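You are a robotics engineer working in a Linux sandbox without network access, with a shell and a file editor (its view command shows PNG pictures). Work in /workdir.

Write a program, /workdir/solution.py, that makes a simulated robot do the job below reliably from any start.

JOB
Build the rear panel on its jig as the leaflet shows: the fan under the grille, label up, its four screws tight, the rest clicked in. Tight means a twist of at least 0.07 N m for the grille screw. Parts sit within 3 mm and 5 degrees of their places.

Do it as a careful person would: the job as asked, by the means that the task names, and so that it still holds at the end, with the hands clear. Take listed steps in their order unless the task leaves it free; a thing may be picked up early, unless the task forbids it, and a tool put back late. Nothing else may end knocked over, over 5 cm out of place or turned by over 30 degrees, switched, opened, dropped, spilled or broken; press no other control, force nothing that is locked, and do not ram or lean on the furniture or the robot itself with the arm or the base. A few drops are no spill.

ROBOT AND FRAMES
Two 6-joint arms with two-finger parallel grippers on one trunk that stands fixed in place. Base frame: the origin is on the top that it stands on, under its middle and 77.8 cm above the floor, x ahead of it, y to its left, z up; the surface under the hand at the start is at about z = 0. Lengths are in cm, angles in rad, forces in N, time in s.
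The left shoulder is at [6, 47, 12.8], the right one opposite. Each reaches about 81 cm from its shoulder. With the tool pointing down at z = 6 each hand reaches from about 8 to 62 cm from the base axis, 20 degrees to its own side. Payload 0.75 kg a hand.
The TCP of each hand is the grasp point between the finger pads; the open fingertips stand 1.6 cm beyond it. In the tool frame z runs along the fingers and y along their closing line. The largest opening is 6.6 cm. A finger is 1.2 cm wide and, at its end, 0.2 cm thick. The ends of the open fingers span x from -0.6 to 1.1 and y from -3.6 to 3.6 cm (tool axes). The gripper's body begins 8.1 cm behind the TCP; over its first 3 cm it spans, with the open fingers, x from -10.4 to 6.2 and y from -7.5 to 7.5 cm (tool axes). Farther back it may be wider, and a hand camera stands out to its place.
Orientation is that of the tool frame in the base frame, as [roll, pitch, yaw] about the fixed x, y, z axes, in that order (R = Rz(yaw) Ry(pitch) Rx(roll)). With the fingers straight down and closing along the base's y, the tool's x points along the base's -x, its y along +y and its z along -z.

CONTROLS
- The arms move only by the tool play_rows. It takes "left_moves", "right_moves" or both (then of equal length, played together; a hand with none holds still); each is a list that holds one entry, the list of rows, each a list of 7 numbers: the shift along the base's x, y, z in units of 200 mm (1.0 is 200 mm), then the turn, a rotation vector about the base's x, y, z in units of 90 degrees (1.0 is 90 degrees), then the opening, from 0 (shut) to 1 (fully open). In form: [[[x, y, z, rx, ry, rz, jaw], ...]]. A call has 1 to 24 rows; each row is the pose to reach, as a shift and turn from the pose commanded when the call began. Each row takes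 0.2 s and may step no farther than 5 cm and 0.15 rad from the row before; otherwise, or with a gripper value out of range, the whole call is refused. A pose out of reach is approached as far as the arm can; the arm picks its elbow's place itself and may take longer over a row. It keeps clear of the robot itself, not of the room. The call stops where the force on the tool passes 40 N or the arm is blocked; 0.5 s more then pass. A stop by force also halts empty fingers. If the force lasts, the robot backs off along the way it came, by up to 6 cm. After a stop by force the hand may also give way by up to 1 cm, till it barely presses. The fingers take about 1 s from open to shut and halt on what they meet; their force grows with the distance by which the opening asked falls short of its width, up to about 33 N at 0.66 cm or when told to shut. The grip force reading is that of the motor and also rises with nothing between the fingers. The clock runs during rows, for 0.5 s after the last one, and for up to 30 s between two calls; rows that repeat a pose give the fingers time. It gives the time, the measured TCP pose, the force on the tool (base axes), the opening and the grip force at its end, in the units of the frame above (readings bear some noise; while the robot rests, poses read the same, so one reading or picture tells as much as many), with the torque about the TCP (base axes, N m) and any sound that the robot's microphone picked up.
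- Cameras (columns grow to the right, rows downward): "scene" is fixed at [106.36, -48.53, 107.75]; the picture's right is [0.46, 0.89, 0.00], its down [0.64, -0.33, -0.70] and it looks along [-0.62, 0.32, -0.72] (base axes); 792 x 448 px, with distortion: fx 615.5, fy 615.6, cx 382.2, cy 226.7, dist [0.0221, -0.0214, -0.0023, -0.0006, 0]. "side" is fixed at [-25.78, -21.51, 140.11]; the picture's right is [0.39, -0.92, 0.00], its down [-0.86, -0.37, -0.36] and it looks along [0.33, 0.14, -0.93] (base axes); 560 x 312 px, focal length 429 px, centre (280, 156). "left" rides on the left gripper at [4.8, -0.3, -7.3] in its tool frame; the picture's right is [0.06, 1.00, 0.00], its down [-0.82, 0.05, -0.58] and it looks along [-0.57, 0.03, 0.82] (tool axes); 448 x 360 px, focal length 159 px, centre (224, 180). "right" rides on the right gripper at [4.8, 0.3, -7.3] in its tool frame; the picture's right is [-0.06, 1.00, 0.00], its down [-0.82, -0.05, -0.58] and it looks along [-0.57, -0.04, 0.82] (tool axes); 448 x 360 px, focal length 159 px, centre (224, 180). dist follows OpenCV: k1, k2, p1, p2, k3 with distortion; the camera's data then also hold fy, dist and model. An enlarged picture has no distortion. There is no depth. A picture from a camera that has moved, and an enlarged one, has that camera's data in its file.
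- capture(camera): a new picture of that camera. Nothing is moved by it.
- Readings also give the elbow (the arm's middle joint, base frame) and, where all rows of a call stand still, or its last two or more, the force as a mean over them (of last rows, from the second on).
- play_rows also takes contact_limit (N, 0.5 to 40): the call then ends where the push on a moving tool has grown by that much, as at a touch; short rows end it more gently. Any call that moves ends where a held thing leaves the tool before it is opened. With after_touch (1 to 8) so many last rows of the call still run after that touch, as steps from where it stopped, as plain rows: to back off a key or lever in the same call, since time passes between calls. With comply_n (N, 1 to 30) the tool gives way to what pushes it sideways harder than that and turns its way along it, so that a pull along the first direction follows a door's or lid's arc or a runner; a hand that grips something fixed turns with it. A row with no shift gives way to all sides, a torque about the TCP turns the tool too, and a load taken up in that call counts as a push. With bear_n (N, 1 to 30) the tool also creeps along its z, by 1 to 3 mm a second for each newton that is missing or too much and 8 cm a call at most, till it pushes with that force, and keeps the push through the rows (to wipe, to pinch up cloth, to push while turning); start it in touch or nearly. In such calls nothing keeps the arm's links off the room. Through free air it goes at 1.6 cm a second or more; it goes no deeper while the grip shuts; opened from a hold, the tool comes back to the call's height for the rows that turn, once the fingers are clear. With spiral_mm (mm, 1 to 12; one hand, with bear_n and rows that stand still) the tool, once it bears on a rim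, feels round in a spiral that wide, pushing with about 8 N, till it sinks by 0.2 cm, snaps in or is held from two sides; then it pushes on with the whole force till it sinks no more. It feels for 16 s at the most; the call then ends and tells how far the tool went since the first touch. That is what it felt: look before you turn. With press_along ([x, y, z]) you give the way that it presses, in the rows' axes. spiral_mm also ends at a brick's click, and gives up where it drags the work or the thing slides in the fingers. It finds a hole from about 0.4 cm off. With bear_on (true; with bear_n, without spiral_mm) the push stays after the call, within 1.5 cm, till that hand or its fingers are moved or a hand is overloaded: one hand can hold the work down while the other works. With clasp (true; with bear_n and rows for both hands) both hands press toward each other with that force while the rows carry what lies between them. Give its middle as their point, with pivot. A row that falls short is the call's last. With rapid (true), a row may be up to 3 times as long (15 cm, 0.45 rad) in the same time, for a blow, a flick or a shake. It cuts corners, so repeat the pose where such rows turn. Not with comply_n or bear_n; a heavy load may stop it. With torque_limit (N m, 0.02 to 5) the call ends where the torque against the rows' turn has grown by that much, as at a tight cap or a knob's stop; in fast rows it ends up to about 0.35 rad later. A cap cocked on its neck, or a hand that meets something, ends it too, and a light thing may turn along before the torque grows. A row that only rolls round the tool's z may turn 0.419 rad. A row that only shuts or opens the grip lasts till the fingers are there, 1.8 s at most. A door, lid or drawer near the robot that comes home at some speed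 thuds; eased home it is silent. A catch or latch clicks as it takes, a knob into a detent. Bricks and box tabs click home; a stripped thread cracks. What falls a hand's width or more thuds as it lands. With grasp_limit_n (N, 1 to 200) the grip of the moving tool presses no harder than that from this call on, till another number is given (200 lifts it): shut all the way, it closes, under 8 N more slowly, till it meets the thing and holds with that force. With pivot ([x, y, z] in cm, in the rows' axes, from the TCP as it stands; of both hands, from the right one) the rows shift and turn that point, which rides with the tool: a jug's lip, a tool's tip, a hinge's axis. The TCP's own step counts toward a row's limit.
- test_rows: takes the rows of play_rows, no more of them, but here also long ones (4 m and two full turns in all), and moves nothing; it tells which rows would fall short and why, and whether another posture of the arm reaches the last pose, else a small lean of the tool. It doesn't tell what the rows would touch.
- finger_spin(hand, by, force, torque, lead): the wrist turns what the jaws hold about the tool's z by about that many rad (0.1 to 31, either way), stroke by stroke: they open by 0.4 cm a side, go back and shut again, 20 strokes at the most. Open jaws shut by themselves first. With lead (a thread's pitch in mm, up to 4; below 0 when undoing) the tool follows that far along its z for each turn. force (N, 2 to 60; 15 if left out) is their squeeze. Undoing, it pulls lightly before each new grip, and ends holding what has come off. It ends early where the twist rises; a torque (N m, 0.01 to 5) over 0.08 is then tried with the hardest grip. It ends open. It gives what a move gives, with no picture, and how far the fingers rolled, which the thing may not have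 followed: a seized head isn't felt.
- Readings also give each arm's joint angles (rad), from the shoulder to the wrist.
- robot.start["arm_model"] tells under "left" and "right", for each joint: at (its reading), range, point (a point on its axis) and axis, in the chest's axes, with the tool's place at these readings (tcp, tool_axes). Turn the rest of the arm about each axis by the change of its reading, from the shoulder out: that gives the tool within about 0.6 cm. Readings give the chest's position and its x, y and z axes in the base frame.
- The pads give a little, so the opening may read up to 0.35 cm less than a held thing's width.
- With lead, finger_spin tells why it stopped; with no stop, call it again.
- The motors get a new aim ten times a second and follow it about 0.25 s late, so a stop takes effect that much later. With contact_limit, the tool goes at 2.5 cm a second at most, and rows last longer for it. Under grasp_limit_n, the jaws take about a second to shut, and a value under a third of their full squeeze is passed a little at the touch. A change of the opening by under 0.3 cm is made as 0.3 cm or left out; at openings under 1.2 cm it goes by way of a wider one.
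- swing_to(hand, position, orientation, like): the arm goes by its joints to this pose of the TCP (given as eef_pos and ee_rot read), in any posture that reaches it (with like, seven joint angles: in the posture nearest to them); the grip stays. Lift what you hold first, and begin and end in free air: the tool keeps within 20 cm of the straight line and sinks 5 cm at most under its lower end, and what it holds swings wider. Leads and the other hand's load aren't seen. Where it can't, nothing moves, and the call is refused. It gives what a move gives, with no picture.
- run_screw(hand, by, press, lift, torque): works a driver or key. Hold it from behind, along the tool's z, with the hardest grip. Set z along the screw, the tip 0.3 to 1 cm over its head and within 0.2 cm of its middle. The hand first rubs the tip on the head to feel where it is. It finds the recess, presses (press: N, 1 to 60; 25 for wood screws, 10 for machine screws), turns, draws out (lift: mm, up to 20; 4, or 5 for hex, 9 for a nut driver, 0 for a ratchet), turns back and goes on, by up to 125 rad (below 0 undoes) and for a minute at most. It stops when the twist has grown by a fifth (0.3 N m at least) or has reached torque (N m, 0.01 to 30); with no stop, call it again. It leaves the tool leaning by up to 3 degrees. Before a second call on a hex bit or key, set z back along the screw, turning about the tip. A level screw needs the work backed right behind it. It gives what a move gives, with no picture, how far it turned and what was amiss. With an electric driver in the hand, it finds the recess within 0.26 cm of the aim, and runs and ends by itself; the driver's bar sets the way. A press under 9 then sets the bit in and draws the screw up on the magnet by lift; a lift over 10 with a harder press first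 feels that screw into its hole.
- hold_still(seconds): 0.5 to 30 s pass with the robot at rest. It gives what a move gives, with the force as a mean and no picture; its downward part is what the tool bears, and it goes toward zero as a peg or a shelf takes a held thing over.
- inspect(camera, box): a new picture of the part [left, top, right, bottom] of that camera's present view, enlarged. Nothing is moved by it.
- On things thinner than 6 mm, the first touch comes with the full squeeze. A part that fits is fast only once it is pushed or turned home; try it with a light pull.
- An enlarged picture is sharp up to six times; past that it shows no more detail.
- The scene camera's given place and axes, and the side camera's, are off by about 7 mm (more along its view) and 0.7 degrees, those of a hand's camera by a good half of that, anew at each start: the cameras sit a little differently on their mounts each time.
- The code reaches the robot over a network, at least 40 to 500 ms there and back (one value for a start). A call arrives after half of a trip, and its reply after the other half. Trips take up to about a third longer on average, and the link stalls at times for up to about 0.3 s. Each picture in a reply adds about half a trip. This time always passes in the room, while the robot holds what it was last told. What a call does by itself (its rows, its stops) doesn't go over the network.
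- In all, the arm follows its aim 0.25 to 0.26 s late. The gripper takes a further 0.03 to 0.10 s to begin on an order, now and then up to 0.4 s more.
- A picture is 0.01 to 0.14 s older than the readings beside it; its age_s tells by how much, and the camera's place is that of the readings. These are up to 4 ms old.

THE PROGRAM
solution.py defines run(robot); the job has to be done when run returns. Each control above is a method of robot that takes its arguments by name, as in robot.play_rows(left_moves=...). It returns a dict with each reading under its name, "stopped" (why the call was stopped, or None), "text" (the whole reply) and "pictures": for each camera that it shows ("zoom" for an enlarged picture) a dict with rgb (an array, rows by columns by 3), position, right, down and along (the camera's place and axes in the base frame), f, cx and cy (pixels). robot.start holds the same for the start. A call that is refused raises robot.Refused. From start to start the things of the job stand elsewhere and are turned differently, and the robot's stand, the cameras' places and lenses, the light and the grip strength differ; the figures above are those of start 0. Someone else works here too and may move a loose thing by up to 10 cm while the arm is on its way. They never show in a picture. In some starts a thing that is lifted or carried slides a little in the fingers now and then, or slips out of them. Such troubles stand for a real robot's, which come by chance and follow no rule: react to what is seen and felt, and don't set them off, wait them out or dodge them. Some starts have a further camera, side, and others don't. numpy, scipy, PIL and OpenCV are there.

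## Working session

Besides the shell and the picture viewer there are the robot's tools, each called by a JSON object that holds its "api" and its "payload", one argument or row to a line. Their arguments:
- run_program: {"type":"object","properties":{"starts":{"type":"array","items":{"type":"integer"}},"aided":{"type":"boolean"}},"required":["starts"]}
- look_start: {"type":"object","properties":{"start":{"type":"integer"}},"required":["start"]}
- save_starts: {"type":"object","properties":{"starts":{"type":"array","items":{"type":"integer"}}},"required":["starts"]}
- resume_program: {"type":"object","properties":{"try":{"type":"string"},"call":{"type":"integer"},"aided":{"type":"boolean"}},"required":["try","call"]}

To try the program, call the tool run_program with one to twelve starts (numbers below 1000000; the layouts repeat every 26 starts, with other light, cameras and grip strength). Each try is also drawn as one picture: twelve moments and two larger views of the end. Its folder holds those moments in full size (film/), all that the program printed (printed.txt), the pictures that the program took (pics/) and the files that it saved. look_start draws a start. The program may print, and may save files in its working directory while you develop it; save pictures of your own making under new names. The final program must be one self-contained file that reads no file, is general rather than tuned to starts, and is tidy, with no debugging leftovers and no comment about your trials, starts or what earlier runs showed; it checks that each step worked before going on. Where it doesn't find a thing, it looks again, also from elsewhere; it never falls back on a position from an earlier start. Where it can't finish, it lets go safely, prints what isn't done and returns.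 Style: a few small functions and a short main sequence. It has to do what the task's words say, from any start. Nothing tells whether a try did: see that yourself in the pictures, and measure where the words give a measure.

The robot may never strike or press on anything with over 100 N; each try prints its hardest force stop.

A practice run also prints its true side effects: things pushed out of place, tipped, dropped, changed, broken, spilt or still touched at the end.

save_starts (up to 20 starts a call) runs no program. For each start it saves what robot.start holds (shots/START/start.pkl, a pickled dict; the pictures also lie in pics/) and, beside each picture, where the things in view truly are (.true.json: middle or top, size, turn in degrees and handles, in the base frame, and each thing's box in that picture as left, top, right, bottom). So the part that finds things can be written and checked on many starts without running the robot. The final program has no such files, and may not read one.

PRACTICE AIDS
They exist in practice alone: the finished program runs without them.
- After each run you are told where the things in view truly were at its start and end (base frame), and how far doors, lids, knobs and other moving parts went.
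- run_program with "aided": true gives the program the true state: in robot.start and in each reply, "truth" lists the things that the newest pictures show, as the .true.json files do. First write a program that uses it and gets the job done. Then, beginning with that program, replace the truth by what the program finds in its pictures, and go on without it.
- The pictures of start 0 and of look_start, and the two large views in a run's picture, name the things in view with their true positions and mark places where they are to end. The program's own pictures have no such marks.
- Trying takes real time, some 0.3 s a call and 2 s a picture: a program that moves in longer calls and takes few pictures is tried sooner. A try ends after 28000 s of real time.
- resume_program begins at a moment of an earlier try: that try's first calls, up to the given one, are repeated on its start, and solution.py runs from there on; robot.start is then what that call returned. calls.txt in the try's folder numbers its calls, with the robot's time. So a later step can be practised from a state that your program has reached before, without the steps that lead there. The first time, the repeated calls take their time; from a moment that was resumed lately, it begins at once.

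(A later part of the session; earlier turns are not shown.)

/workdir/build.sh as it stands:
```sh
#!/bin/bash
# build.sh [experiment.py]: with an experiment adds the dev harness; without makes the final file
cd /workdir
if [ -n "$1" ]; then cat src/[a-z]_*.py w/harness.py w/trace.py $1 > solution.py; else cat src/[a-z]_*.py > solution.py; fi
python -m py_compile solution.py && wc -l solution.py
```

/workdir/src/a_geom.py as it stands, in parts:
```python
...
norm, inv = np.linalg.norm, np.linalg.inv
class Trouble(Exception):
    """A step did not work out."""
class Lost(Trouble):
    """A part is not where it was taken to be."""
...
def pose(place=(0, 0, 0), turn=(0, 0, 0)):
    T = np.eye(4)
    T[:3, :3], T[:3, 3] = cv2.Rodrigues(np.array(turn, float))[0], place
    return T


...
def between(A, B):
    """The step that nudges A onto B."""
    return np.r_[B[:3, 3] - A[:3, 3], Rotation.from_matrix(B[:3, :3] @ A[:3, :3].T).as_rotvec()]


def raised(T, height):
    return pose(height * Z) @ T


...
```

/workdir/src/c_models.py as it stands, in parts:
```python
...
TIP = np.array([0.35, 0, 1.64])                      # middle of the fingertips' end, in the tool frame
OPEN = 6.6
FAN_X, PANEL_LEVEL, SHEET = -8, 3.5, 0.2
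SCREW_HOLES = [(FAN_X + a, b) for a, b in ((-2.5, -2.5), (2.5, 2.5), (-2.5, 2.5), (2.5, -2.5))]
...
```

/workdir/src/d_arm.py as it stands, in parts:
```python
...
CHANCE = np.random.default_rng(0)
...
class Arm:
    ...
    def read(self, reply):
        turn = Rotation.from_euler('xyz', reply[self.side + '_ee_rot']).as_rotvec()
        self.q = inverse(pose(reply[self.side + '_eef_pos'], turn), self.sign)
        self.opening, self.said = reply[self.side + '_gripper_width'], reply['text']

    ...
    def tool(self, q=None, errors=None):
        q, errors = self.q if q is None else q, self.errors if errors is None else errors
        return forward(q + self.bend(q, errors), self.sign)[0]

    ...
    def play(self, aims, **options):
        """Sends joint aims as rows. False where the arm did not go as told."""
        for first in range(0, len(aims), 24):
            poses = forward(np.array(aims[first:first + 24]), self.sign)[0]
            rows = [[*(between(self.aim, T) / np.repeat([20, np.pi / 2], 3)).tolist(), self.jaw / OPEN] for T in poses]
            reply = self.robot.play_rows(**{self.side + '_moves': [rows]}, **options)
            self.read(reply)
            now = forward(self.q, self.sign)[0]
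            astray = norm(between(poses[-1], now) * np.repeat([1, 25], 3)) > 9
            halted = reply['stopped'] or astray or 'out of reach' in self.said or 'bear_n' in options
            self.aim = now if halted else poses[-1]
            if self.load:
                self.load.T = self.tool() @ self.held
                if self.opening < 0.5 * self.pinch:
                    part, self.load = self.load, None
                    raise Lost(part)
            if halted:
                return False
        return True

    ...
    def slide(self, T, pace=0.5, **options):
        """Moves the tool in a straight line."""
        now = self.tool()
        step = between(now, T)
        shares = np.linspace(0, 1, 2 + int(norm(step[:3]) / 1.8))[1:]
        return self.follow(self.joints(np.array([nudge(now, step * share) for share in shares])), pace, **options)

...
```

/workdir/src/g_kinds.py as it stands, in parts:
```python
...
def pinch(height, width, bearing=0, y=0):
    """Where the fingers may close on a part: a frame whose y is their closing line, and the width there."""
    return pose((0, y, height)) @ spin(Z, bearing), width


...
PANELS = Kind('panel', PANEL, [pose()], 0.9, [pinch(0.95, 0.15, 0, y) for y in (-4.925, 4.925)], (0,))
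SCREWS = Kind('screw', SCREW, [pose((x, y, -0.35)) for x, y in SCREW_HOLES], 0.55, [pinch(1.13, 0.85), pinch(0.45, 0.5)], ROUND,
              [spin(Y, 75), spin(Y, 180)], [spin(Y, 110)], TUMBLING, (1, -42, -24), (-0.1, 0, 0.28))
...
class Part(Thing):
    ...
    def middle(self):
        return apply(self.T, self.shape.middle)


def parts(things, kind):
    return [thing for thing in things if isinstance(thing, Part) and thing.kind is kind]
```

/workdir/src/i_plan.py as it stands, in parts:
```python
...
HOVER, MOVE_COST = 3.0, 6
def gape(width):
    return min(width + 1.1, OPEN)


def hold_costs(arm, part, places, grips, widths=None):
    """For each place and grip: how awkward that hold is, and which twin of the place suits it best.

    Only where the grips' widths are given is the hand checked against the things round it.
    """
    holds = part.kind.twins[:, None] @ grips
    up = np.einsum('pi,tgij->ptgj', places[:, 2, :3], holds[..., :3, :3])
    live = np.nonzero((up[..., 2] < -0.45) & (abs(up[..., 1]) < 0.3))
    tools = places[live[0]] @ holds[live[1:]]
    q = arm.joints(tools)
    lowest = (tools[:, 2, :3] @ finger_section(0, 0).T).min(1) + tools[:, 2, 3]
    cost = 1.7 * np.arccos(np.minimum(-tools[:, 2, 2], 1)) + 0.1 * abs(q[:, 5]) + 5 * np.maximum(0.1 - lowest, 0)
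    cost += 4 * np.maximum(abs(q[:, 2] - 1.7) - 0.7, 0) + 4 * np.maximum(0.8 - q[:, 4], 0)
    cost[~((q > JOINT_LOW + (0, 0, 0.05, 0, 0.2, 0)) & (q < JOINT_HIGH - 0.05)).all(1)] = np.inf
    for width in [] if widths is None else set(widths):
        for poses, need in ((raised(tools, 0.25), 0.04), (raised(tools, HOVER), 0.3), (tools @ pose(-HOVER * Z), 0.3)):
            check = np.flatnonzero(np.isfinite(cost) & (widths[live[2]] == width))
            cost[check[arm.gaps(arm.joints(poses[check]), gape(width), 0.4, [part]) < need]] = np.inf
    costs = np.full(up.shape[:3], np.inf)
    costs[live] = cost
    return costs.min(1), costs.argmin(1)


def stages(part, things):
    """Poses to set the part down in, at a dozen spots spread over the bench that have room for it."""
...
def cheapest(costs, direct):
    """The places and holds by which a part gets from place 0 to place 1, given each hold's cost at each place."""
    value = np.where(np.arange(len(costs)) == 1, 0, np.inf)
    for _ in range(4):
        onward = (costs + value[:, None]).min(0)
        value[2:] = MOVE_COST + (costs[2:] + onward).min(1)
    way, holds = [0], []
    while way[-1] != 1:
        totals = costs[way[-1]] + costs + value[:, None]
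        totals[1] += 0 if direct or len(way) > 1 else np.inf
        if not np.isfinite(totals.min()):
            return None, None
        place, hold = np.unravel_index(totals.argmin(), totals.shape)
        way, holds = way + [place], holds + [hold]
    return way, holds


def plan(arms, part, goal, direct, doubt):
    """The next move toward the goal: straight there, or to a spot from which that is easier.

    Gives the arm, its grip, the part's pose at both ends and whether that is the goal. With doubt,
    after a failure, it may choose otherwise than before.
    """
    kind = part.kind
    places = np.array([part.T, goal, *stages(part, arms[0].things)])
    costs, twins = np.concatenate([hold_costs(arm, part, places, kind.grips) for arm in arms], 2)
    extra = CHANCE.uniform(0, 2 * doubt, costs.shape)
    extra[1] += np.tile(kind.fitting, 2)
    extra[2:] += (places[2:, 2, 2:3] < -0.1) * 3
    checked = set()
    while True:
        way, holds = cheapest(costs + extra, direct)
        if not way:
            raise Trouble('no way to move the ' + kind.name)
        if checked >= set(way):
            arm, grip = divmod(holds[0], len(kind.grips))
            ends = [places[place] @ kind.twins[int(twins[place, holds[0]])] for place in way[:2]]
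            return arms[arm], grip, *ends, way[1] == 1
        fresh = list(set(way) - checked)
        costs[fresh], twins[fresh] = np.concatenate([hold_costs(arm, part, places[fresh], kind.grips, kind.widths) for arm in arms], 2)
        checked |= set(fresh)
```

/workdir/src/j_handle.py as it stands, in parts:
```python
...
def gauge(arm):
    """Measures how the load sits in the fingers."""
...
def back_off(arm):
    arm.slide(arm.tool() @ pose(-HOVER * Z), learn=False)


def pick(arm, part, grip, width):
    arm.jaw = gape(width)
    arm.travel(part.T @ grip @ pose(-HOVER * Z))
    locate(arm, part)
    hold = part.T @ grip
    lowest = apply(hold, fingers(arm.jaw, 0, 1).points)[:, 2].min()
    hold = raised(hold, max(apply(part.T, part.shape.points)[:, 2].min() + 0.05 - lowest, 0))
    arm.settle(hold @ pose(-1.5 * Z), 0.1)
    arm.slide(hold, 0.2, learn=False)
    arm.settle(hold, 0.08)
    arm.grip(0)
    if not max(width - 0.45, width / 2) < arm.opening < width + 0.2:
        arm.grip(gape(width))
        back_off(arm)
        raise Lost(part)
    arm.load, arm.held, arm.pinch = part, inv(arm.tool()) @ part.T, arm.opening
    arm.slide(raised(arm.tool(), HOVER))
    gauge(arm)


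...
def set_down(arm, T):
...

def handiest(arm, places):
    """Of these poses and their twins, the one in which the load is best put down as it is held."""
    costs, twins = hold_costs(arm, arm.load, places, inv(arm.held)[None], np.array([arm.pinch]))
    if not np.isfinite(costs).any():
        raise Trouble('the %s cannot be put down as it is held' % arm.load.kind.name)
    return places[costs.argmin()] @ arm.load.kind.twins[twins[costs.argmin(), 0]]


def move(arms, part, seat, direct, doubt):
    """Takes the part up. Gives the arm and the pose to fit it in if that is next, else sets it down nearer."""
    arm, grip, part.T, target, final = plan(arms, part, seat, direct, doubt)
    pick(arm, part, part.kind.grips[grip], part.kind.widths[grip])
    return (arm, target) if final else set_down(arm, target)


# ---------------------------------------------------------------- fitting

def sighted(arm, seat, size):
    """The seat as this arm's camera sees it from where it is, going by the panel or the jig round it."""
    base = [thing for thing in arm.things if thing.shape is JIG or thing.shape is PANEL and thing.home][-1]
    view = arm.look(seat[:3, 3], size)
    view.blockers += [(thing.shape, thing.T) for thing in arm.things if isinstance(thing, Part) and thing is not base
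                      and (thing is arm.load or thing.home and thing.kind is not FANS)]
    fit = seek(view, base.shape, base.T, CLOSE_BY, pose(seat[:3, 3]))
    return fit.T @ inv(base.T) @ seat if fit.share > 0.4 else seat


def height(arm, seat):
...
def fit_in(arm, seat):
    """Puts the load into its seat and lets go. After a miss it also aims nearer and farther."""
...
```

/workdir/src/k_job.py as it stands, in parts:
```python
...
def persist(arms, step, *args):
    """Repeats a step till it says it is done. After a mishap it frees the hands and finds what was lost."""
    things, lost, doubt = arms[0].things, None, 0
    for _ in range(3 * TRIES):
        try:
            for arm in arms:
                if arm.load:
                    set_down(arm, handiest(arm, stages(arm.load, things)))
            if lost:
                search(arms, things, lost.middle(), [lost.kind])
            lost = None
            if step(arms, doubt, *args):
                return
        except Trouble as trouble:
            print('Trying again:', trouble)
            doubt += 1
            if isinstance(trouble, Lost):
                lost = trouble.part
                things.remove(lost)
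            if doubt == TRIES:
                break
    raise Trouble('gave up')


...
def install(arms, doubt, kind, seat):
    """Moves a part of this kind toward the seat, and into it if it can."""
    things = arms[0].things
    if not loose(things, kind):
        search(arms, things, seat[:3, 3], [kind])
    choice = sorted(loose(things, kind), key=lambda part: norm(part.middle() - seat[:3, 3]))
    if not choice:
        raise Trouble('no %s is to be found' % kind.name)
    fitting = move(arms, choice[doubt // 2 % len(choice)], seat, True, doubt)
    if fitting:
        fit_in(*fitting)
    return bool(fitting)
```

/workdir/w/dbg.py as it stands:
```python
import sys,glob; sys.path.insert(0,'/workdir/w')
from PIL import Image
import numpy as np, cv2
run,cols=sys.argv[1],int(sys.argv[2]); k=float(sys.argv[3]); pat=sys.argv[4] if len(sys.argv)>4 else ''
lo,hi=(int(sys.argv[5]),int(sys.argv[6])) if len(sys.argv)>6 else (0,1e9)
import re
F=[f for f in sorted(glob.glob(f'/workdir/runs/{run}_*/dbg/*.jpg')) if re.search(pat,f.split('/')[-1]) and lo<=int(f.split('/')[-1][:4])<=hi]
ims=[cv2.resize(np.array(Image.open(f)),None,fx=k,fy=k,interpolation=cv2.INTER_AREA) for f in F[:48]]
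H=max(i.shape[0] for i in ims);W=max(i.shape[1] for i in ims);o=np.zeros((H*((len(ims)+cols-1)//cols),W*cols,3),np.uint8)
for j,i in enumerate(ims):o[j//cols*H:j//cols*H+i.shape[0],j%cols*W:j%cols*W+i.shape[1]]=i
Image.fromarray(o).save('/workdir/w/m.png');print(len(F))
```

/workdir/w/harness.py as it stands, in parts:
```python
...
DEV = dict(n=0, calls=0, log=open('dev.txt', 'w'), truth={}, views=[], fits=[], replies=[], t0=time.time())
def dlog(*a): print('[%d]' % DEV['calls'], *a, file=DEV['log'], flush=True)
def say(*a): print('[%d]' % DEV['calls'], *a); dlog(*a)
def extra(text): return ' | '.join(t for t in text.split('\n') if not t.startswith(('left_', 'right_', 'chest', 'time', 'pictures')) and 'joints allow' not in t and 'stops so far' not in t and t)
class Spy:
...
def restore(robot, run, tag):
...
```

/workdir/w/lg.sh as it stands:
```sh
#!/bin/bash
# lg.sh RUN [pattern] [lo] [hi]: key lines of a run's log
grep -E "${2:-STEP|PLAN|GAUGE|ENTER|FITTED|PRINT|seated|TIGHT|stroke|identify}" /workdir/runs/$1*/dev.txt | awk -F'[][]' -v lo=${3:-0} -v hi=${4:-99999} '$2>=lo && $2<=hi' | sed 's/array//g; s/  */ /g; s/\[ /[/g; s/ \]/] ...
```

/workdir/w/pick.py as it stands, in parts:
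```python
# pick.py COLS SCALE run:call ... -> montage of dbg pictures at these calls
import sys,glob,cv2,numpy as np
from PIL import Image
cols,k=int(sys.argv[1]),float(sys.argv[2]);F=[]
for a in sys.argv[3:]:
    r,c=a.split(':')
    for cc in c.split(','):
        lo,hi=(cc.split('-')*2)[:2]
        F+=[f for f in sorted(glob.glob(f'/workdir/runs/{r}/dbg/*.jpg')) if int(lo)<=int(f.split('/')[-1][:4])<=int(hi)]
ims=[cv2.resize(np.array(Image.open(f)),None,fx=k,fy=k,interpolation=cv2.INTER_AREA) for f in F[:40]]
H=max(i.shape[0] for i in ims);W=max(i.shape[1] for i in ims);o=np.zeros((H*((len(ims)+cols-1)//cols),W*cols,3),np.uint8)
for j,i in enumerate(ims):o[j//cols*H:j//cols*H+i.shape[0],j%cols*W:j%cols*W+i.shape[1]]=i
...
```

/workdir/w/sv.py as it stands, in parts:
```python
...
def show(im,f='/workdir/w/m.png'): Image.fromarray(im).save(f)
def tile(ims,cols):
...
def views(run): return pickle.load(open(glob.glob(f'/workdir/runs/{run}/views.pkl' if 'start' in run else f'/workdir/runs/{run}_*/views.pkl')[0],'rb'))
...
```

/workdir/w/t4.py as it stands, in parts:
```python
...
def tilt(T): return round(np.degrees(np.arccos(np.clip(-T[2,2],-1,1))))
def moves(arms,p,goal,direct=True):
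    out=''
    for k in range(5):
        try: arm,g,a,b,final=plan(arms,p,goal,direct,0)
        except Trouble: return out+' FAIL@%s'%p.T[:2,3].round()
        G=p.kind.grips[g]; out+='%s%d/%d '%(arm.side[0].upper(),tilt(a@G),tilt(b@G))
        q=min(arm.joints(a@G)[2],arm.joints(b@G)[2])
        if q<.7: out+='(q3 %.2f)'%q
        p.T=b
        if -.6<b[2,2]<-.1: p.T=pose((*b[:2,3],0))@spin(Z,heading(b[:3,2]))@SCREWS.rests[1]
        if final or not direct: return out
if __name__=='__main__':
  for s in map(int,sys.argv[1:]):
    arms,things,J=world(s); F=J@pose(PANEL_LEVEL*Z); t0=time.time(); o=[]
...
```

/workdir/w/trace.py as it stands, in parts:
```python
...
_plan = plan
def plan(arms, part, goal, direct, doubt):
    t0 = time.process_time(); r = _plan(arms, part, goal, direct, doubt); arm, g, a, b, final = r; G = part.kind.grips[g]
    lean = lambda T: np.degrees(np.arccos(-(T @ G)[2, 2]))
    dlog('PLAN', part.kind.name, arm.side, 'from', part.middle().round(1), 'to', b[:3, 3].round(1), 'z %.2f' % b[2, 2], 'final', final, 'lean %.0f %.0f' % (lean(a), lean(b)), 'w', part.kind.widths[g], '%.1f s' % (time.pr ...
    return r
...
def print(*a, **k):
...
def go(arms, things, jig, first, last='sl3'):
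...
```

View /workdir/w/m.png

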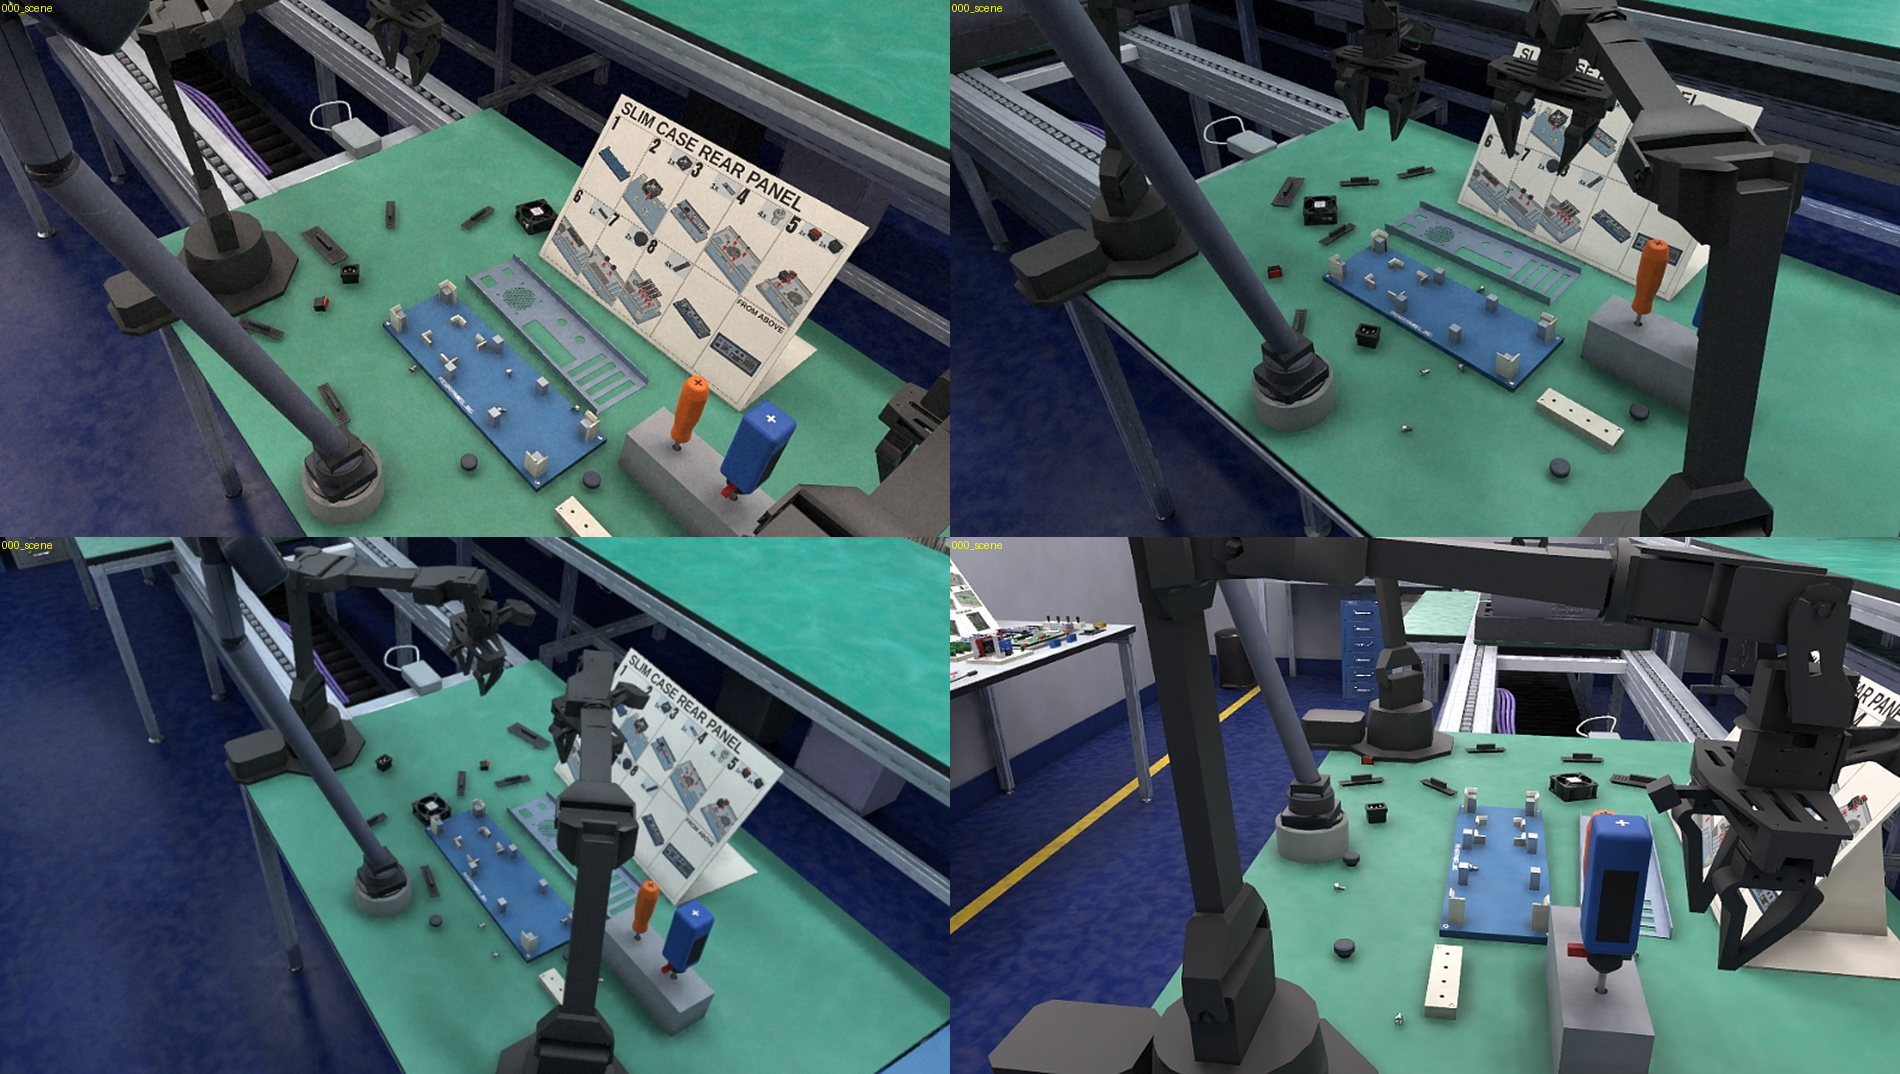

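```bash
cd /workdir && W=120 w/lg.sh 059 'play_rows|swing' 302 336 | awk '{print $1,$3,$(NF-2),$(NF-1),$NF}' | tr '\n' ';' ; grep -h -o ' w 0\.[0-3][0-9]* 3[0-9]' runs/*/dev.txt | sort | uniq -c | sort -k3 -n | head -40 | awk '{printf "%s:%s ", $3,$1}'
```

```text
[302] right w 0.25 32.8;[304] right w 0.25 33.2;[306] right w 0.25 33.0;[307] right w 0.25 32.8;[309] right w 6.57 0.1;[310] right t 691.1 [2;[311] left w 6.59 0.1;[313] left w 6.59 0.0;[315] left w 6.59 0.0;[316] left w 6.59 0.1;[317] left t 707.7 [26.;[318] right w 6.57 0.0;[320] right w 6.57 0.1;[322] right w 6.57 0.1;[324] right w 6.57 0.2;[326] right w 6.57 0.0;[327] right t 727.6 [26;[328] left w 6.59 0.0;[330] left w 6.59 0.0;[331] left t 737.7 [26;[332] right w 6.57 0.1;[334] right w 6.57 0.1;[335] right t 750.7 [;[336] left w 1.96 0.1;0.11:1 0.11:54 0.11:63 0.25:2 0.25:3 0.38:11 0.38:12 
```

```bash
cd /workdir && cat > w/t.py <<'EOF'
exec(open('/workdir/w/sv.py').read())
V=[v for v in views('059_start0') if 300<v['call']<310]
print([(v['call'],v['w']) for v in V])
show(tile([cv2.resize(v['rgb'][::-1,::-1][40:260,100:350],None,fx=2.4,fy=2.4,interpolation=cv2.INTER_CUBIC) for v in V],3))
EOF
python w/t.py; grep -n "^\[30[89]\]" runs/059_start0/dev.txt | cut -c1-150
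```

```text
[(303, 0.25), (305, 0.25), (308, 0.25)]
41:[309] play_rows right {'right_moves': 18} t 690.0 [26.77, -46.63, 31.46] F [6.4, 0.4, 4.2] w 6.57 0.1  
42:[309]    follow want [-946, -776, 394, -3, 382, 103] miss [-13, 17, 3, 2, 0, -14] aim-q [-14, -21, 1, 3, 5, -10] tip miss [ 0.26 -0.23 -0.46]
```

View /workdir/w/m.png

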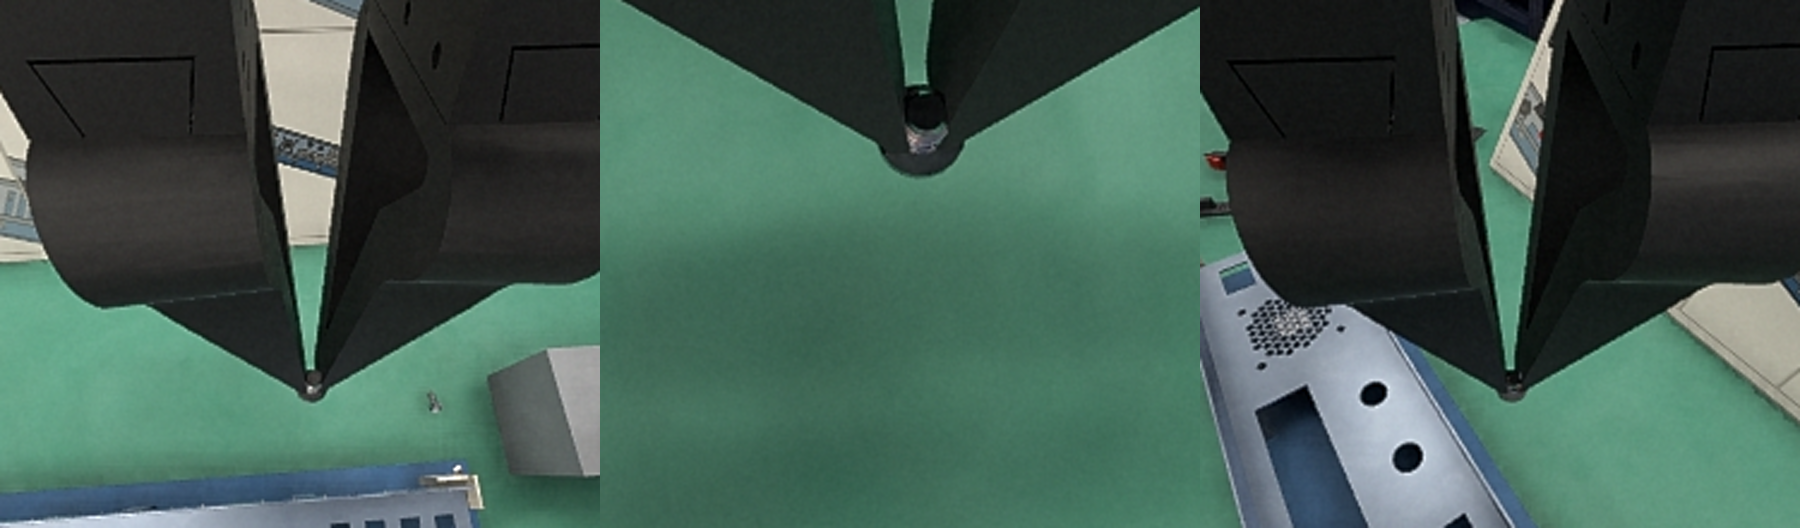

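```bash
cd /workdir
python - <<'EOF'
def sub(f,a,b):
    s=open(f).read(); assert a in s,(f,a); open(f,'w').write(s.replace(a,b))
sub('src/g_kinds.py',"pinch(0.45, 0.5)]","pinch(0.5, 0.35)]")
sub('src/d_arm.py',"if self.opening < 0.5 * self.pinch:","if self.opening < SHUT:")
sub('src/c_models.py',"OPEN = 6.6\n","OPEN, SHUT = 6.6, 0.06\n")
sub('src/i_plan.py','''def hold_costs(arm, part, places, grips, widths=None):
    """For each place and grip: how awkward that hold is, and which twin of the place suits it best.

    Only where the grips' widths are given is the hand checked against the things round it.
    """''','''def hold_costs(arm, part, places, grips, widths=None, itself=False):
    """For each place and grip: how awkward that hold is, and which twin of the place suits it best.

    Only where the grips' widths are given is the hand checked against other things, or the part itself too.
    """''')
sub('src/i_plan.py',"0.4, [part]) < need]]","0.4, [] if itself else [part]) < need]]")
sub('src/i_plan.py',"""            raise Trouble('no way to move the ' + kind.name)
        if checked""","""            return None
        if checked""")
sub('src/i_plan.py',"""    Gives the arm, its grip, the part's pose at both ends and whether that is the goal. With doubt,
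    after a failure, it may choose otherwise than before.""","""    Gives the arm, its grip, the part's pose at both ends and whether that is the goal, or None if there is
    no way. With doubt, after a failure, it may choose otherwise than before.""")
open('src/i_plan.py','a').write('''

def makeshift(arms, part):
    """For a hemmed-in part: the arm, grip and width of a skewed hold for which there is room."""
    kind = part.kind
    usual = CHANCE.integers(len(kind.grips), size=40000 // len(kind.twins))
    skews, turned = CHANCE.uniform(-1, 1, (len(usual), 3)) * (0.3, 0.1, 1), np.tile(np.eye(4), (len(usual), 1, 1))
    turned[:, :3, :3] = Rotation.from_rotvec(skews).as_matrix()
    grips, widths = kind.grips[usual] @ pose(TIP) @ turned @ pose(-TIP), kind.widths[usual] + 0.5
    costs, twins = np.stack([hold_costs(arm, part, part.T[None], grips, widths, True) for arm in arms], 1)[:, :, 0]
    if not np.isfinite(costs).any():
        raise Trouble('the %s cannot be reached' % kind.name)
    arm, best = divmod((costs + 3 * norm(skews, axis=1)).argmin(), len(grips))
    part.T = part.T @ kind.twins[int(twins[arm, best])]
    return arms[arm], grips[best], widths[best]
''')
sub('src/j_handle.py',"""def pick(arm, part, grip, width):
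    arm.jaw""","""def pick(part, arm, grip, width):
    arm.jaw""")
sub('src/j_handle.py',"""    if not max(width - 0.45, width / 2) < arm.opening < width + 0.2:
        arm.grip(gape(width))
        back_off(arm)
        raise Lost(part)
    arm.load, arm.held, arm.pinch = part, inv(arm.tool()) @ part.T, arm.opening
    arm.slide(raised(arm.tool(), HOVER))
    gauge(arm)
""","""    if not max(width - 1, SHUT) < arm.opening < width + 0.3:
        arm.grip(gape(width))
        back_off(arm)
        raise Lost(part)
    arm.load, arm.held, arm.pinch = part, inv(arm.tool()) @ part.T, width
    arm.slide(raised(arm.tool(), HOVER))
""")
s=open('src/j_handle.py').read(); i=s.index('def handiest'); j=s.index('# ---------------------------------------------------------------- fitting')
s=s[:i]+'''def handiest(arm, places):
    """Of these poses and their twins, the one in which the load is best put down as it is held."""
    costs, twins = hold_costs(arm, arm.load, places, inv(arm.held)[None], np.array([arm.pinch]))
    if not np.isfinite(costs).any():
        raise Trouble('the %s cannot be put down as it is held' % arm.load.kind.name)
    best = (costs[:, 0] + 0.03 * norm(places[:, :3, 3] - arm.load.T[:3, 3], axis=1)).argmin()
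    return places[best] @ arm.load.kind.twins[twins[best, 0]]


def put_aside(arm):
    set_down(arm, handiest(arm, stages(arm.load, arm.things)))


def move(arms, part, seat, direct, doubt):
    """Moves the part to a spot from which its seat is easier to get to; with direct, into the seat if it can."""
    planned = plan(arms, part, seat, direct, doubt)
    if not planned:
        arm, grip, width = makeshift(arms, part)
        pick(part, arm, grip, width)
        return put_aside(arm)
    arm, grip, part.T, target, final = planned
    pick(part, arm, part.kind.grips[grip], part.kind.widths[grip])
    gauge(arm)
    return fit_in(arm, seat) if final else set_down(arm, target)


'''+s[j:]
open('src/j_handle.py','w').write(s)
sub('src/k_job.py',"set_down(arm, handiest(arm, stages(arm.load, things)))","put_aside(arm)")
sub('src/k_job.py',"""    fitting = move(arms, choice[doubt // 2 % len(choice)], seat, True, doubt)
    if fitting:
        fit_in(*fitting)
    return bool(fitting)
""","""    part = choice[doubt // 2 % len(choice)]
    move(arms, part, seat, True, doubt)
    return part.home
""")
sub('w/trace.py',"r = _plan(arms, part, goal, direct, doubt); arm,","r = _plan(arms, part, goal, direct, doubt)\n    if not r: dlog('PLAN none', part.kind.name, part.middle()); DEV.pop('grip', 0); return r\n    arm,")
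sub('w/t4.py',"""        try: arm,g,a,b,final=plan(arms,p,goal,direct,0)
        except Trouble: return out+' FAIL@%s'%p.T[:2,3].round()
""","""        r=plan(arms,p,goal,direct,0)
        if not r:
            t0=time.time()
            try: arm,G,w=makeshift(arms,p)
            except Trouble: return out+' FAIL@%s'%p.T[:2,3].round()
            sk=min(norm(between(tw@G,g)[3:]) for g in p.kind.grips for tw in p.kind.twins[:1]); T=p.T@G
            return out+'<<MS %s%d roll %.2f skew %.2f w %.2f %.0fs>>'%(arm.side[0],tilt(T),T[2,1],sk,w,time.time()-t0)
        arm,g,a,b,final=r
""")
sub('w/t4.py',"        if final or not direct: return out\n","        if final or not direct: return out\n    return out+'LOOP'\n")
EOF
(python w/t4.py 0 4 5 8 9 10 > w/o1.txt &  python w/t4.py 11 12 13 18 19 23 > w/o2.txt; wait); cat w/o1.txt w/o2.txt | tr '|' '\n' | grep -E '^[0-9]|MS|FAIL|LOOP' | cut -c1-220
```

```text
0 24s clear R3/3  
 scre:  FAIL@[33. -9.], R39/36 , <<MS r18 roll -0.28 skew 0.07 w 1.35 1s>> 
4 31s clear <<MS r18 roll -0.24 skew 0.49 w 0.85 3s>> 
 scre:  FAIL@[28.  6.], L39/36 , R39/36  
5 25s fan: L0/1  
 scre: R39/36 , R3/3 R39/36 , R3/3 R45/30 , <<MS r6 roll -0.11 skew 0.12 w 0.85 1s>> 
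8 94s clear R3/3  
 scre: L39/36 , R39/36 , L36/34 L48/22 L36/34 L48/22 L36/34 LOOP, R39/36  
9 47s fan: L0/0  
 scre: L54/16 L18/52 L54/16 L18/52 L54/16 LOOP 
10 19s clear L3/3  
 scre: R3/3 R39/36 , <<MS r7 roll -0.07 skew 0.23 w 1.35 0s>>, L39/36 , R33/42  
11 19s clear R51/51  
12 25s clear R3/3  
 rock:  FAIL@[61. 18.] 
13 41s clear R3/3  
 scre: <<MS r38 roll 0.18 skew 0.16 w 1.35 1s>>, L39/36 , R3/3 R39/36 , R33/42  
 slot: <<MS r15 roll 0.18 skew 0.20 w 0.97 12s>>, L0/0 R0/0 , L0/0 R0/0 , L0/0 R0/0 
18 27s fan: L0/0  
 scre: <<MS r13 roll -0.21 skew 0.14 w 1.35 2s>>, R3/3 R39/36 , R39/36 ,  FAIL@[34. -4.] 
 slot: L0/0 R0/0 , <<MS l11 roll 0.02 skew 0.07 w 0.97 3s>>, R0/0 , L0/0 R0/0 
19 29s clear L3/3  
 fan:  FAIL@[56. 26.] 
 scre:  FAIL@[19. 12.], L39/36 , R39/36 , L39/36  
23 23s clear R3/3  
 scre: <<MS r17 roll -0.20 skew 0.40 w 1.35 1s>>, R3/3 R39/36 , R39/36 , R39/36  
 rock: <<MS l29 roll -0.03 skew 0.07 w 2.69 1s>> 
```

```bash
cd /workdir && sed -i 's/@SCREWS.rests\[1\]/@SCREWS.rests[0]/' w/t4.py && grep checkpoint runs/059_start0/dev.txt && cat > exp/p4.py <<'EOF'
def experiment(robot):
    arms, things, jig = restore(robot, '059_start0', 'sc2')
    for a in arms: a.grip(0); say('empty', a.opening); a.grip(2)
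    go(arms, things, jig, 'sc3')
EOF
./build.sh exp/p4.py
```

```text
[371] checkpoint sc0 371
[450] checkpoint sc1 450
[483] checkpoint sc2 483
1601 solution.py
```

{"api": "resume_program", "payload": {
  "try": "059_start0",
  "call": 483,
  "aided": true
}}

```text
start 0: the program ran to its end; ended at 1526 s after 304 calls; force stops 0; side effects: none; picture: runs/060_start0/film.png
truly, at the start (base frame, cm): exhaust fan middle [15.1, -4.4, 1.3], turned -85.0 degrees; rear panel middle [40.4, 1.8, 0.8], turned -90.0 degrees; grille screw middle [32.8, -8.6, 0.7], turned 41.0 degrees; grille screw middle [26.7, -5.8, 1.4], turned -34.0 degrees; grille screw middle [36.3, -19.0, 0.4], turned 0.0 degrees; power inlet middle [33.5, 45.3, 1.3], turned 176.0 degrees; snap-in rocker middle [25.5, 34.8, 0.8], turned -49.0 degrees; port blank middle [33.0, 25.5, 0.9], turned -155.0 degrees; grommet middle [22.8, -46.9, 0.7], turned 113.0 degrees; grommet middle [14.6, -30.0, 0.7], turned 161.0 degrees; slot blank middle [49.0, 23.5, 0.9], turned -67.0 degrees; slot blank middle [40.6, 37.5, 0.9], turned 177.0 degrees; slot blank middle [21.9, 27.4, 0.9], turned -115.0 degrees; slot blank middle [17.6, 15.4, 0.9], turned -177.0 degrees; cross screwdriver middle [34.5, -28.6, 10.1], turned -90.0 degrees; rear panel leaflet middle [59.3, -2.6, 13.3], turned -89.0 degrees
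truly, at the end (base frame, cm): exhaust fan middle [25.8, 6.0, 2.3], turned -90.0 degrees; rear panel middle [25.8, -2.0, 4.3], turned -90.0 degrees; grille screw middle [28.3, 8.5, 3.4], turned -107.0 degrees; power inlet middle [33.5, 45.3, 1.3], turned 176.0 degrees; snap-in rocker middle [25.5, 34.8, 0.8], turned -49.0 degrees; port blank middle [33.0, 25.5, 0.9], turned -155.0 degrees; grommet middle [22.8, -46.9, 0.7], turned 113.0 degrees; grommet middle [14.6, -30.0, 0.7], turned 161.0 degrees; slot blank middle [49.0, 23.5, 0.9], turned -67.0 degrees; slot blank middle [40.6, 37.5, 0.9], turned 177.0 degrees; slot blank middle [21.9, 27.4, 0.9], turned -115.0 degrees; slot blank middle [17.6, 15.4, 0.9], turned -177.0 degrees; exhaust fan rotor middle [25.8, 6.0, 2.2], turned to -0.2 degrees (shut 0.0, open 360.0); electric cross screwdriver middle [34.4, -37.3, 15.9], turned -90.0 degrees; way bar (green end pushed in: it drives in; red: o middle [33.9, -37.3, 10.8], slid to 0.5 (shut -0.5, open 0.5); cross screwdriver middle [34.5, -28.6, 10.1], turned -90.0 degrees
truly, parts that move: exhaust fan rotor turns from 0 (shut) to 360 (open) degrees: 0 at the start, -0.3 to 0.4 on the way, -0.2 at the end; way bar (green end pushed in: it drives in; red: o slides from -5 (shut) to 5 (open) mm: 5 at the start, 5 to 5 on the way, 5 at the end
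[484] empty 0.0
[486] empty 0.0
Trying again: the screw does not go in
Trying again: the screw is not where it was
Traceback (most recent call last):
  File "solution.py", line 1512, in run
    try: experiment(Spy(robot))
         ~~~~~~~~~~^^^^^^^^^^^^
  File "solution.py", line 1601, in experiment
    go(arms, things, jig, 'sc3')
    ~~^^^^^^^^^^^^^^^^^^^^^^^^^^
  File "solution.py", line 1595, in go
    screw = [s for s in parts(things, SCREWS)][args[0]]; ok = tighten(arms, screw); dlog('TIGHT', ok, true_near(screw))
                                                              ~~~~~~~^^^^^^^^^^^^^
  File "solution.py", line 1370, in tighten
    arm.settle(hold, 0.06, TIP * Z)
    ~~~~~~~~~~^^^^^^^^^^^^^^^^^^^^^
  File "solution.py", line 545, in settle
    raise Trouble('the %s hand does not get to its place' % self.side)
<run_path>.Trouble: the left hand does not get to its place

real 359 s, 787 calls
```

```bash
cd /workdir && sed -i "s/ and 'stops so far' not in t and t)/ and 'stops so far' not in t and 'of its own' not in t and t)/" w/harness.py; W=150 w/lg.sh 060 'STEP|PLAN|ENTER|FITTED|PRINT|seated|TIGHT|stroke|identify' | sed 's/ [56].[0-9]* times.*//' | head -70; python w/dbg.py 060 8 0.5 'screw' 
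```

```text
[487] STEP sc3
[487] PLAN none screw [37.01 -18.82 0.4]
[490] identify 0.83 ('screw', ([37.09, -18.8 , 0.38]), ([-0.97, 0. , 0.26])) area 3115
[504] identify 0.86 ('screw', ([39.93, -16.07, 0.38]), ([-0.85, -0.45, 0.26])) area 3466
[504] PLAN screw right from [39.9 -16.1 0.4] to [10.6 -7.7 0.2] z 0.26 final False lean 3 3 w 0.85 2.5 s
[506] identify 0.83 ('screw', ([39.96, -16.01, 0.38]), ([-0.85, -0.45, 0.26])) area 3416
[518] identify 0.78 ('screw', ([10.04, -7.96, 0.38]), ([-0.82, -0.51, 0.26])) area 3171
[518] PLAN screw right from [10. -8. 0.4] to [24. 3.6 3.2] z 1.00 final True lean 39 36 w 0.85 2.0 s
[521] identify 0.77 ('screw', ([9.96, -7.91, 0.38]), ([-0.85, -0.45, 0.26])) area 3328
[548] ENTER stand_in False [-0.01 0.19 0.55 0.53 0.38 -0.2]
[561] ENTER stand_in False [0.02 0.02 0.38 -0.53 0.63 0.]
[582] ENTER stand_in False [0.07 0.06 0.49 -4.61 -2.57 -0.14]
[593] ENTER stand_in False [-0.02 0.16 0.55 0.06 0.9 -0.31]
[612] ENTER stand_in False [-0.03 0.09 0.38 0.29 0.57 -0.04]
[624] ENTER stand_in False [-0.04 0.22 0.56 -3.62 -2.67 -0.23]
[636] ENTER stand_in False [0.05 0.12 0.48 0.88 1.37 -0.16]
[637] PRINT Trying again: the screw does not go in
[644] PRINT Trying again: the screw is not where it was
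[652] identify 0.82 ('screw', ([11.96, 0.13, 0.38]), ([0.82, 0.51, 0.26])) area 2353
[652] PLAN screw left from [12. 0.1 0.4] to [40. 7.3 0.2] z 0.26 final False lean 9 9 w 0.85 1.9 s
[654] identify 0.75 ('screw', ([12.03, 0.09, 0.38]), ([0.82, 0.51, 0.26])) area 3476
[670] identify 0.72 ('screw', ([39.98, 7.95, 0.38]), ([-0.03, 0.97, 0.26])) area 3581
[670] PLAN screw left from [40. 8. 0.4] to [24. 3.6 3.2] z 1.00 final True lean 45 30 w 0.85 1.9 s
[672] identify 0.87 ('screw', ([40.01, 7.88, 0.38]), ([0. , 0.97, 0.26])) area 4185
[697] ENTER stand_in False [0.01 -0.07 0.38 3.68 3.75 -0.45]
[709] ENTER stand_in True [-0.03 0.01 -0.07 0.08 -0.44 0.18]
[712] seated? screw 0.81066006 0.0972459034026453 [-0.03 0.04 -0.08 -0.07 -0.26 0.02]
[712] FITTED screw [23.98 3.61 3.85] ([23.3, 3.5, 3.8], 155.0, 0)
[712] STEP t0
[729] stroke True False 0.8 2.6880794736538425 
[739] stroke True False 0.78 2.6967076596922195 
[744] stroke True False 0.78 2.689033671456028 
[751] stroke True False 0.78 2.691091285618099 
[756] stroke True False 0.78 2.6862524670814607 
[765] stroke True False 0.78 2.690628769076594 
[769] stroke True False 0.78 2.684902174682671 
[775] stroke True True 0.61 -0.24998230057821272 ition: [0.02, 0.01, 12.8]
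[787] PRINT Traceback (most recent call last):
[787] PRINT real 359 s, 787 calls
32
```

```bash
cd /workdir && W=140 w/lg.sh 060 'follow want|ENTER|GAUGE|fit panel' 540 594 | sed 's/follow want//; s/vs nominal.*w 0/ w 0/' | cut -c1-130; python w/pick.py 4 1 060_start0:548,561,582,593,612,624,636,697
```

```text
[540]  [0, -6, 0, 2, -4, 0] miss [1, -4, -2, 1, 5, -2] aim-q [1, -50, -3, 8, -5, -5] tip miss [-0.07 0.02 0.25]
[541]  [0, -4, 0, 3, 4, -4] miss [0, 2, -3, -1, 1, 6] aim-q [0, -46, -4, 7, 3, -1] tip miss [0.03 0.04 -0.02]
[542] GAUGE screw change [-0. 0. 0. 0.01 0.06 0.03]  w 0.78 depth 10.55
[543] fit panel share 0.68 moved [0.1 0.12 -0.04 -0.18 0.04 0.16] at [26.59 -1.76 3.46]
[544]  [0, 11, 0, 5, -14, -9] miss [-1, -1, 1, 4, -1, 0] aim-q [-1, -7, 0, 11, -9, -4] tip miss [0.02 0.02 0.03]
[545]  [0, 16, 0, 0, 0, 0] miss [1, 9, -1, -11, 6, 8] aim-q [1, 2, -2, -4, 3, 7] tip miss [-0.07 -0.22 -0.53]
[548] GAUGE screw change [0. 0. -0. -0.07 -0.07 0.07]  w 0.78 depth 10.55
[548] ENTER stand_in False [-0.01 0.19 0.55 0.53 0.38 -0.2] 6.00 times; it has an f, cx and cy of its own
[549]  [0, -12, -9, -8, 16, 17] miss [1, 1, -3, -4, -2, -4] aim-q [1, -46, -13, 1, 1, -2] tip miss [0.07 0.08 0.02]
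[550] GAUGE screw change [-0.01 0. -0. -0.04 0.02 0.01]  w 0.78 depth 10.55
[551]  [0, -6, 7, -8, 0, -6] miss [0, -1, -4, -4, 0, -1] aim-q [0, -48, 3, 1, -3, -5] tip miss [0.11 0.06 0.11]
[552]  [0, 0, -5, -4, 0, 0] miss [-1, 1, -4, 3, 2, 2] aim-q [-1, -26, -15, 6, -1, 0] tip miss [0.05 0.09 0.12]
[553]  [0, 0, -4, 0, 0, 4] miss [0, 0, 3, 0, 0, 4] aim-q [1, -27, -9, 6, -3, 5] tip miss [-0.06 -0.06 -0.07]
[554] GAUGE screw change [-0. 0. -0. 0.04 0.09 -0.05]  w 0.78 depth 10.56
[555] fit panel share 0.69 moved [0.07 0.1 -0.04 -0.23 0.08 0.24] at [26.55 -1.79 3.46]
[556]  [0, 12, 0, 4, -6, -10] miss [0, -1, 2, -4, 5, 2] aim-q [0, -7, -1, 5, -3, -2] tip miss [-0.07 -0.15 -0.05]
[557]  [0, 0, 0, -5, 7, 3] miss [0, -1, 0, -2, 1, -2] aim-q [1, -28, -3, 2, 5, 2] tip miss [-0.01 -0.03 0.02]
[558]  [0, 16, 0, 0, 0, 0] miss [1, 7, 0, -1, 0, 3] aim-q [1, 0, -3, 4, -1, 2] tip miss [-0.04 -0.04 -0.38]
[561] GAUGE screw change [-0. -0. -0. -0.46 -0.15 0.13]  w 0.78 depth 10.56
[561] ENTER stand_in False [0.02 0.02 0.38 -0.53 0.63 0.] 6.00 times; it has an f, cx and cy of its own
[562]  [0, -15, -11, -9, 19, 20] miss [1, -2, 2, 4, 0, -3] aim-q [1, -50, -9, 7, 4, 0] tip miss [-0.08 0.03 0.11]
[563] GAUGE screw change [0. -0.01 0. -0.14 -0. -0.02]  w 0.78 depth 10.56
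[564]  [0, -18, 33, 18, -28, -28] miss [1, -1, -1, 2, -3, 0] aim-q [2, -49, 5, 9, -9, -3] tip miss [-0.03 0.12 0.11]
[565]  [0, 0, 0, 8, -2, -5] miss [0, -1, 2, 4, 4, 0] aim-q [1, -29, -1, 12, -3, -4] tip miss [-0.15 -0.05 0.05]
[566]  [0, 0, 0, 4, 7, 0] miss [0, 1, -2, -2, 4, 0] aim-q [0, -27, -5, 7, 9, 0] tip miss [-0.02 -0.06 -0.02]
[567] GAUGE screw change [0.01 -0. 0. 0.05 -0.09 -0.11]  w 0.78 depth 10.55
[568] fit panel share 0.69 moved [0.12 0.15 -0.03 -0.22 0.11 0.18] at [26.6 -1.73 3.47]
[569]  [0, 13, -9, -8, 0, -4] miss [-1, 1, 2, 0, -6, -1] aim-q [0, -6, -9, 4, -5, -5] tip miss [0.09 0.02 -0.13]
[570]  [0, 2, 0, -2, -5, 0] miss [0, 0, 1, 0, 1, 1] aim-q [1, -7, -2, 4, -3, 1] tip miss [-0.05 -0.04 -0.04]
[571]  [0, 0, 0, 0, 3, 3] miss [0, 1, -1, 0, -2, -5] aim-q [1, -27, -3, 6, 4, -3] tip miss [0.04 0.05 -0.01]
[572]  [0, 0, 0, 0, -3, -6] miss [0, 0, 0, -3, 3, 10] aim-q [0, -28, -3, 3, -2, 5] tip miss [0.01 -0.07 -0.01]
[573]  [0, 0, 0, -4, 2, 10] miss [0, 1, -1, 0, -6, -1] aim-q [1, -27, -4, 3, 0, 1] tip miss [0.1 0.11 0.]
[574]  [0, 0, 0, 0, -7, -2] miss [0, 1, 0, 0, -4, -1] aim-q [1, -27, -2, 6, -8, -2] tip miss [0.04 0.06 -0.04]
[575]  [0, 0, 0, 2, -3, -2] miss [0, 0, 1, 2, -4, -3] aim-q [0, -28, -1, 11, -10, -4] tip miss [0.02 0.04 -0.]
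[576]  [0, 2, 0, 2, -3, -3] miss [0, -1, 1, -4, 7, -1] aim-q [0, -8, -1, 6, 0, -3] tip miss [-0.09 -0.17 -0.02]
[577]  [0, 0, 0, -5, 8, 0] miss [0, 0, -1, 0, -4, -2] aim-q [1, -28, -4, 3, -1, -3] tip miss [0.08 0.09 0.04]
[578]  [0, -2, 0, 0, -5, -2] miss [0, 0, 2, 3, 2, 0] aim-q [0, -48, 0, 9, -3, -3] tip miss [-0.08 -0.05 -0.02]
[579]  [0, 17, 0, 0, 0, 0] miss [0, 10, 0, 1, 0, -4] aim-q [1, 3, -2, 7, -1, -5] tip miss [-0.07 -0.07 -0.51]
[582] GAUGE screw change [0.02 -0.04 -0.03 -4.73 -3.23 0.17]  w 0.78 depth 10.58
[582] ENTER stand_in False [0.07 0.06 0.49 -4.61 -2.57 -0.14] 6.00 times; it has an f, cx and cy of its own
[583]  [0, -13, -10, -8, 17, 18] miss [-1, -3, 3, 5, -1, -8] aim-q [0, -51, -7, 8, 1, -7] tip miss [-0.04 -0.01 0.1]
[584] GAUGE screw change [-0.01 0.02 0.02 1.14 0.94 0.01]  w 0.78 depth 10.58
[585]  [-19, -19, 66, 98, -32, -109] miss [-3, -1, 2, 9, -2, -13] aim-q [-5, -49, 8, 17, -6, -15] tip miss [0.09 0.04 0.09]
[586] GAUGE screw change [0.01 -0.02 0.01 0.04 -0.05 0.06]  w 0.78 depth 10.56
[587] fit panel share 0.68 moved [0.06 0.09 -0.07 -0.02 -0.11 0.15] at [26.54 -1.8 3.43]
[588]  [0, 12, 0, 15, -13, -25] miss [2, 7, -6, -5, 3, 8] aim-q [2, 0, -7, 7, -2, 0] tip miss [-0.06 0.03 -0.25]
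[589]  [0, 6, 0, 5, 0, -1] miss [0, -2, 2, 0, -2, 2] aim-q [-1, -7, 0, 10, -3, -2] tip miss [0.01 -0.02 0.05]
[590]  [0, 16, 0, 0, 0, 0] miss [1, 8, -1, -8, 0, 6] aim-q [0, 3, -2, -1, -1, 5] tip miss [-0.02 -0.13 -0.52]
[593] GAUGE screw change [-0. -0.01 0. -0.52 -0.09 0.07]  w 0.78 depth 10.55
[593] ENTER stand_in False [-0.02 0.16 0.55 0.06 0.9 -0.31] 6.00 times; it has an f, cx and cy of its own
[594]  [0, -14, -8, -9, 14, 19] miss [0, -1, 3, 2, 5, -2] aim-q [-1, -49, -7, 7, 7, -2] tip miss [-0.13 -0.1 0.01]
8
```

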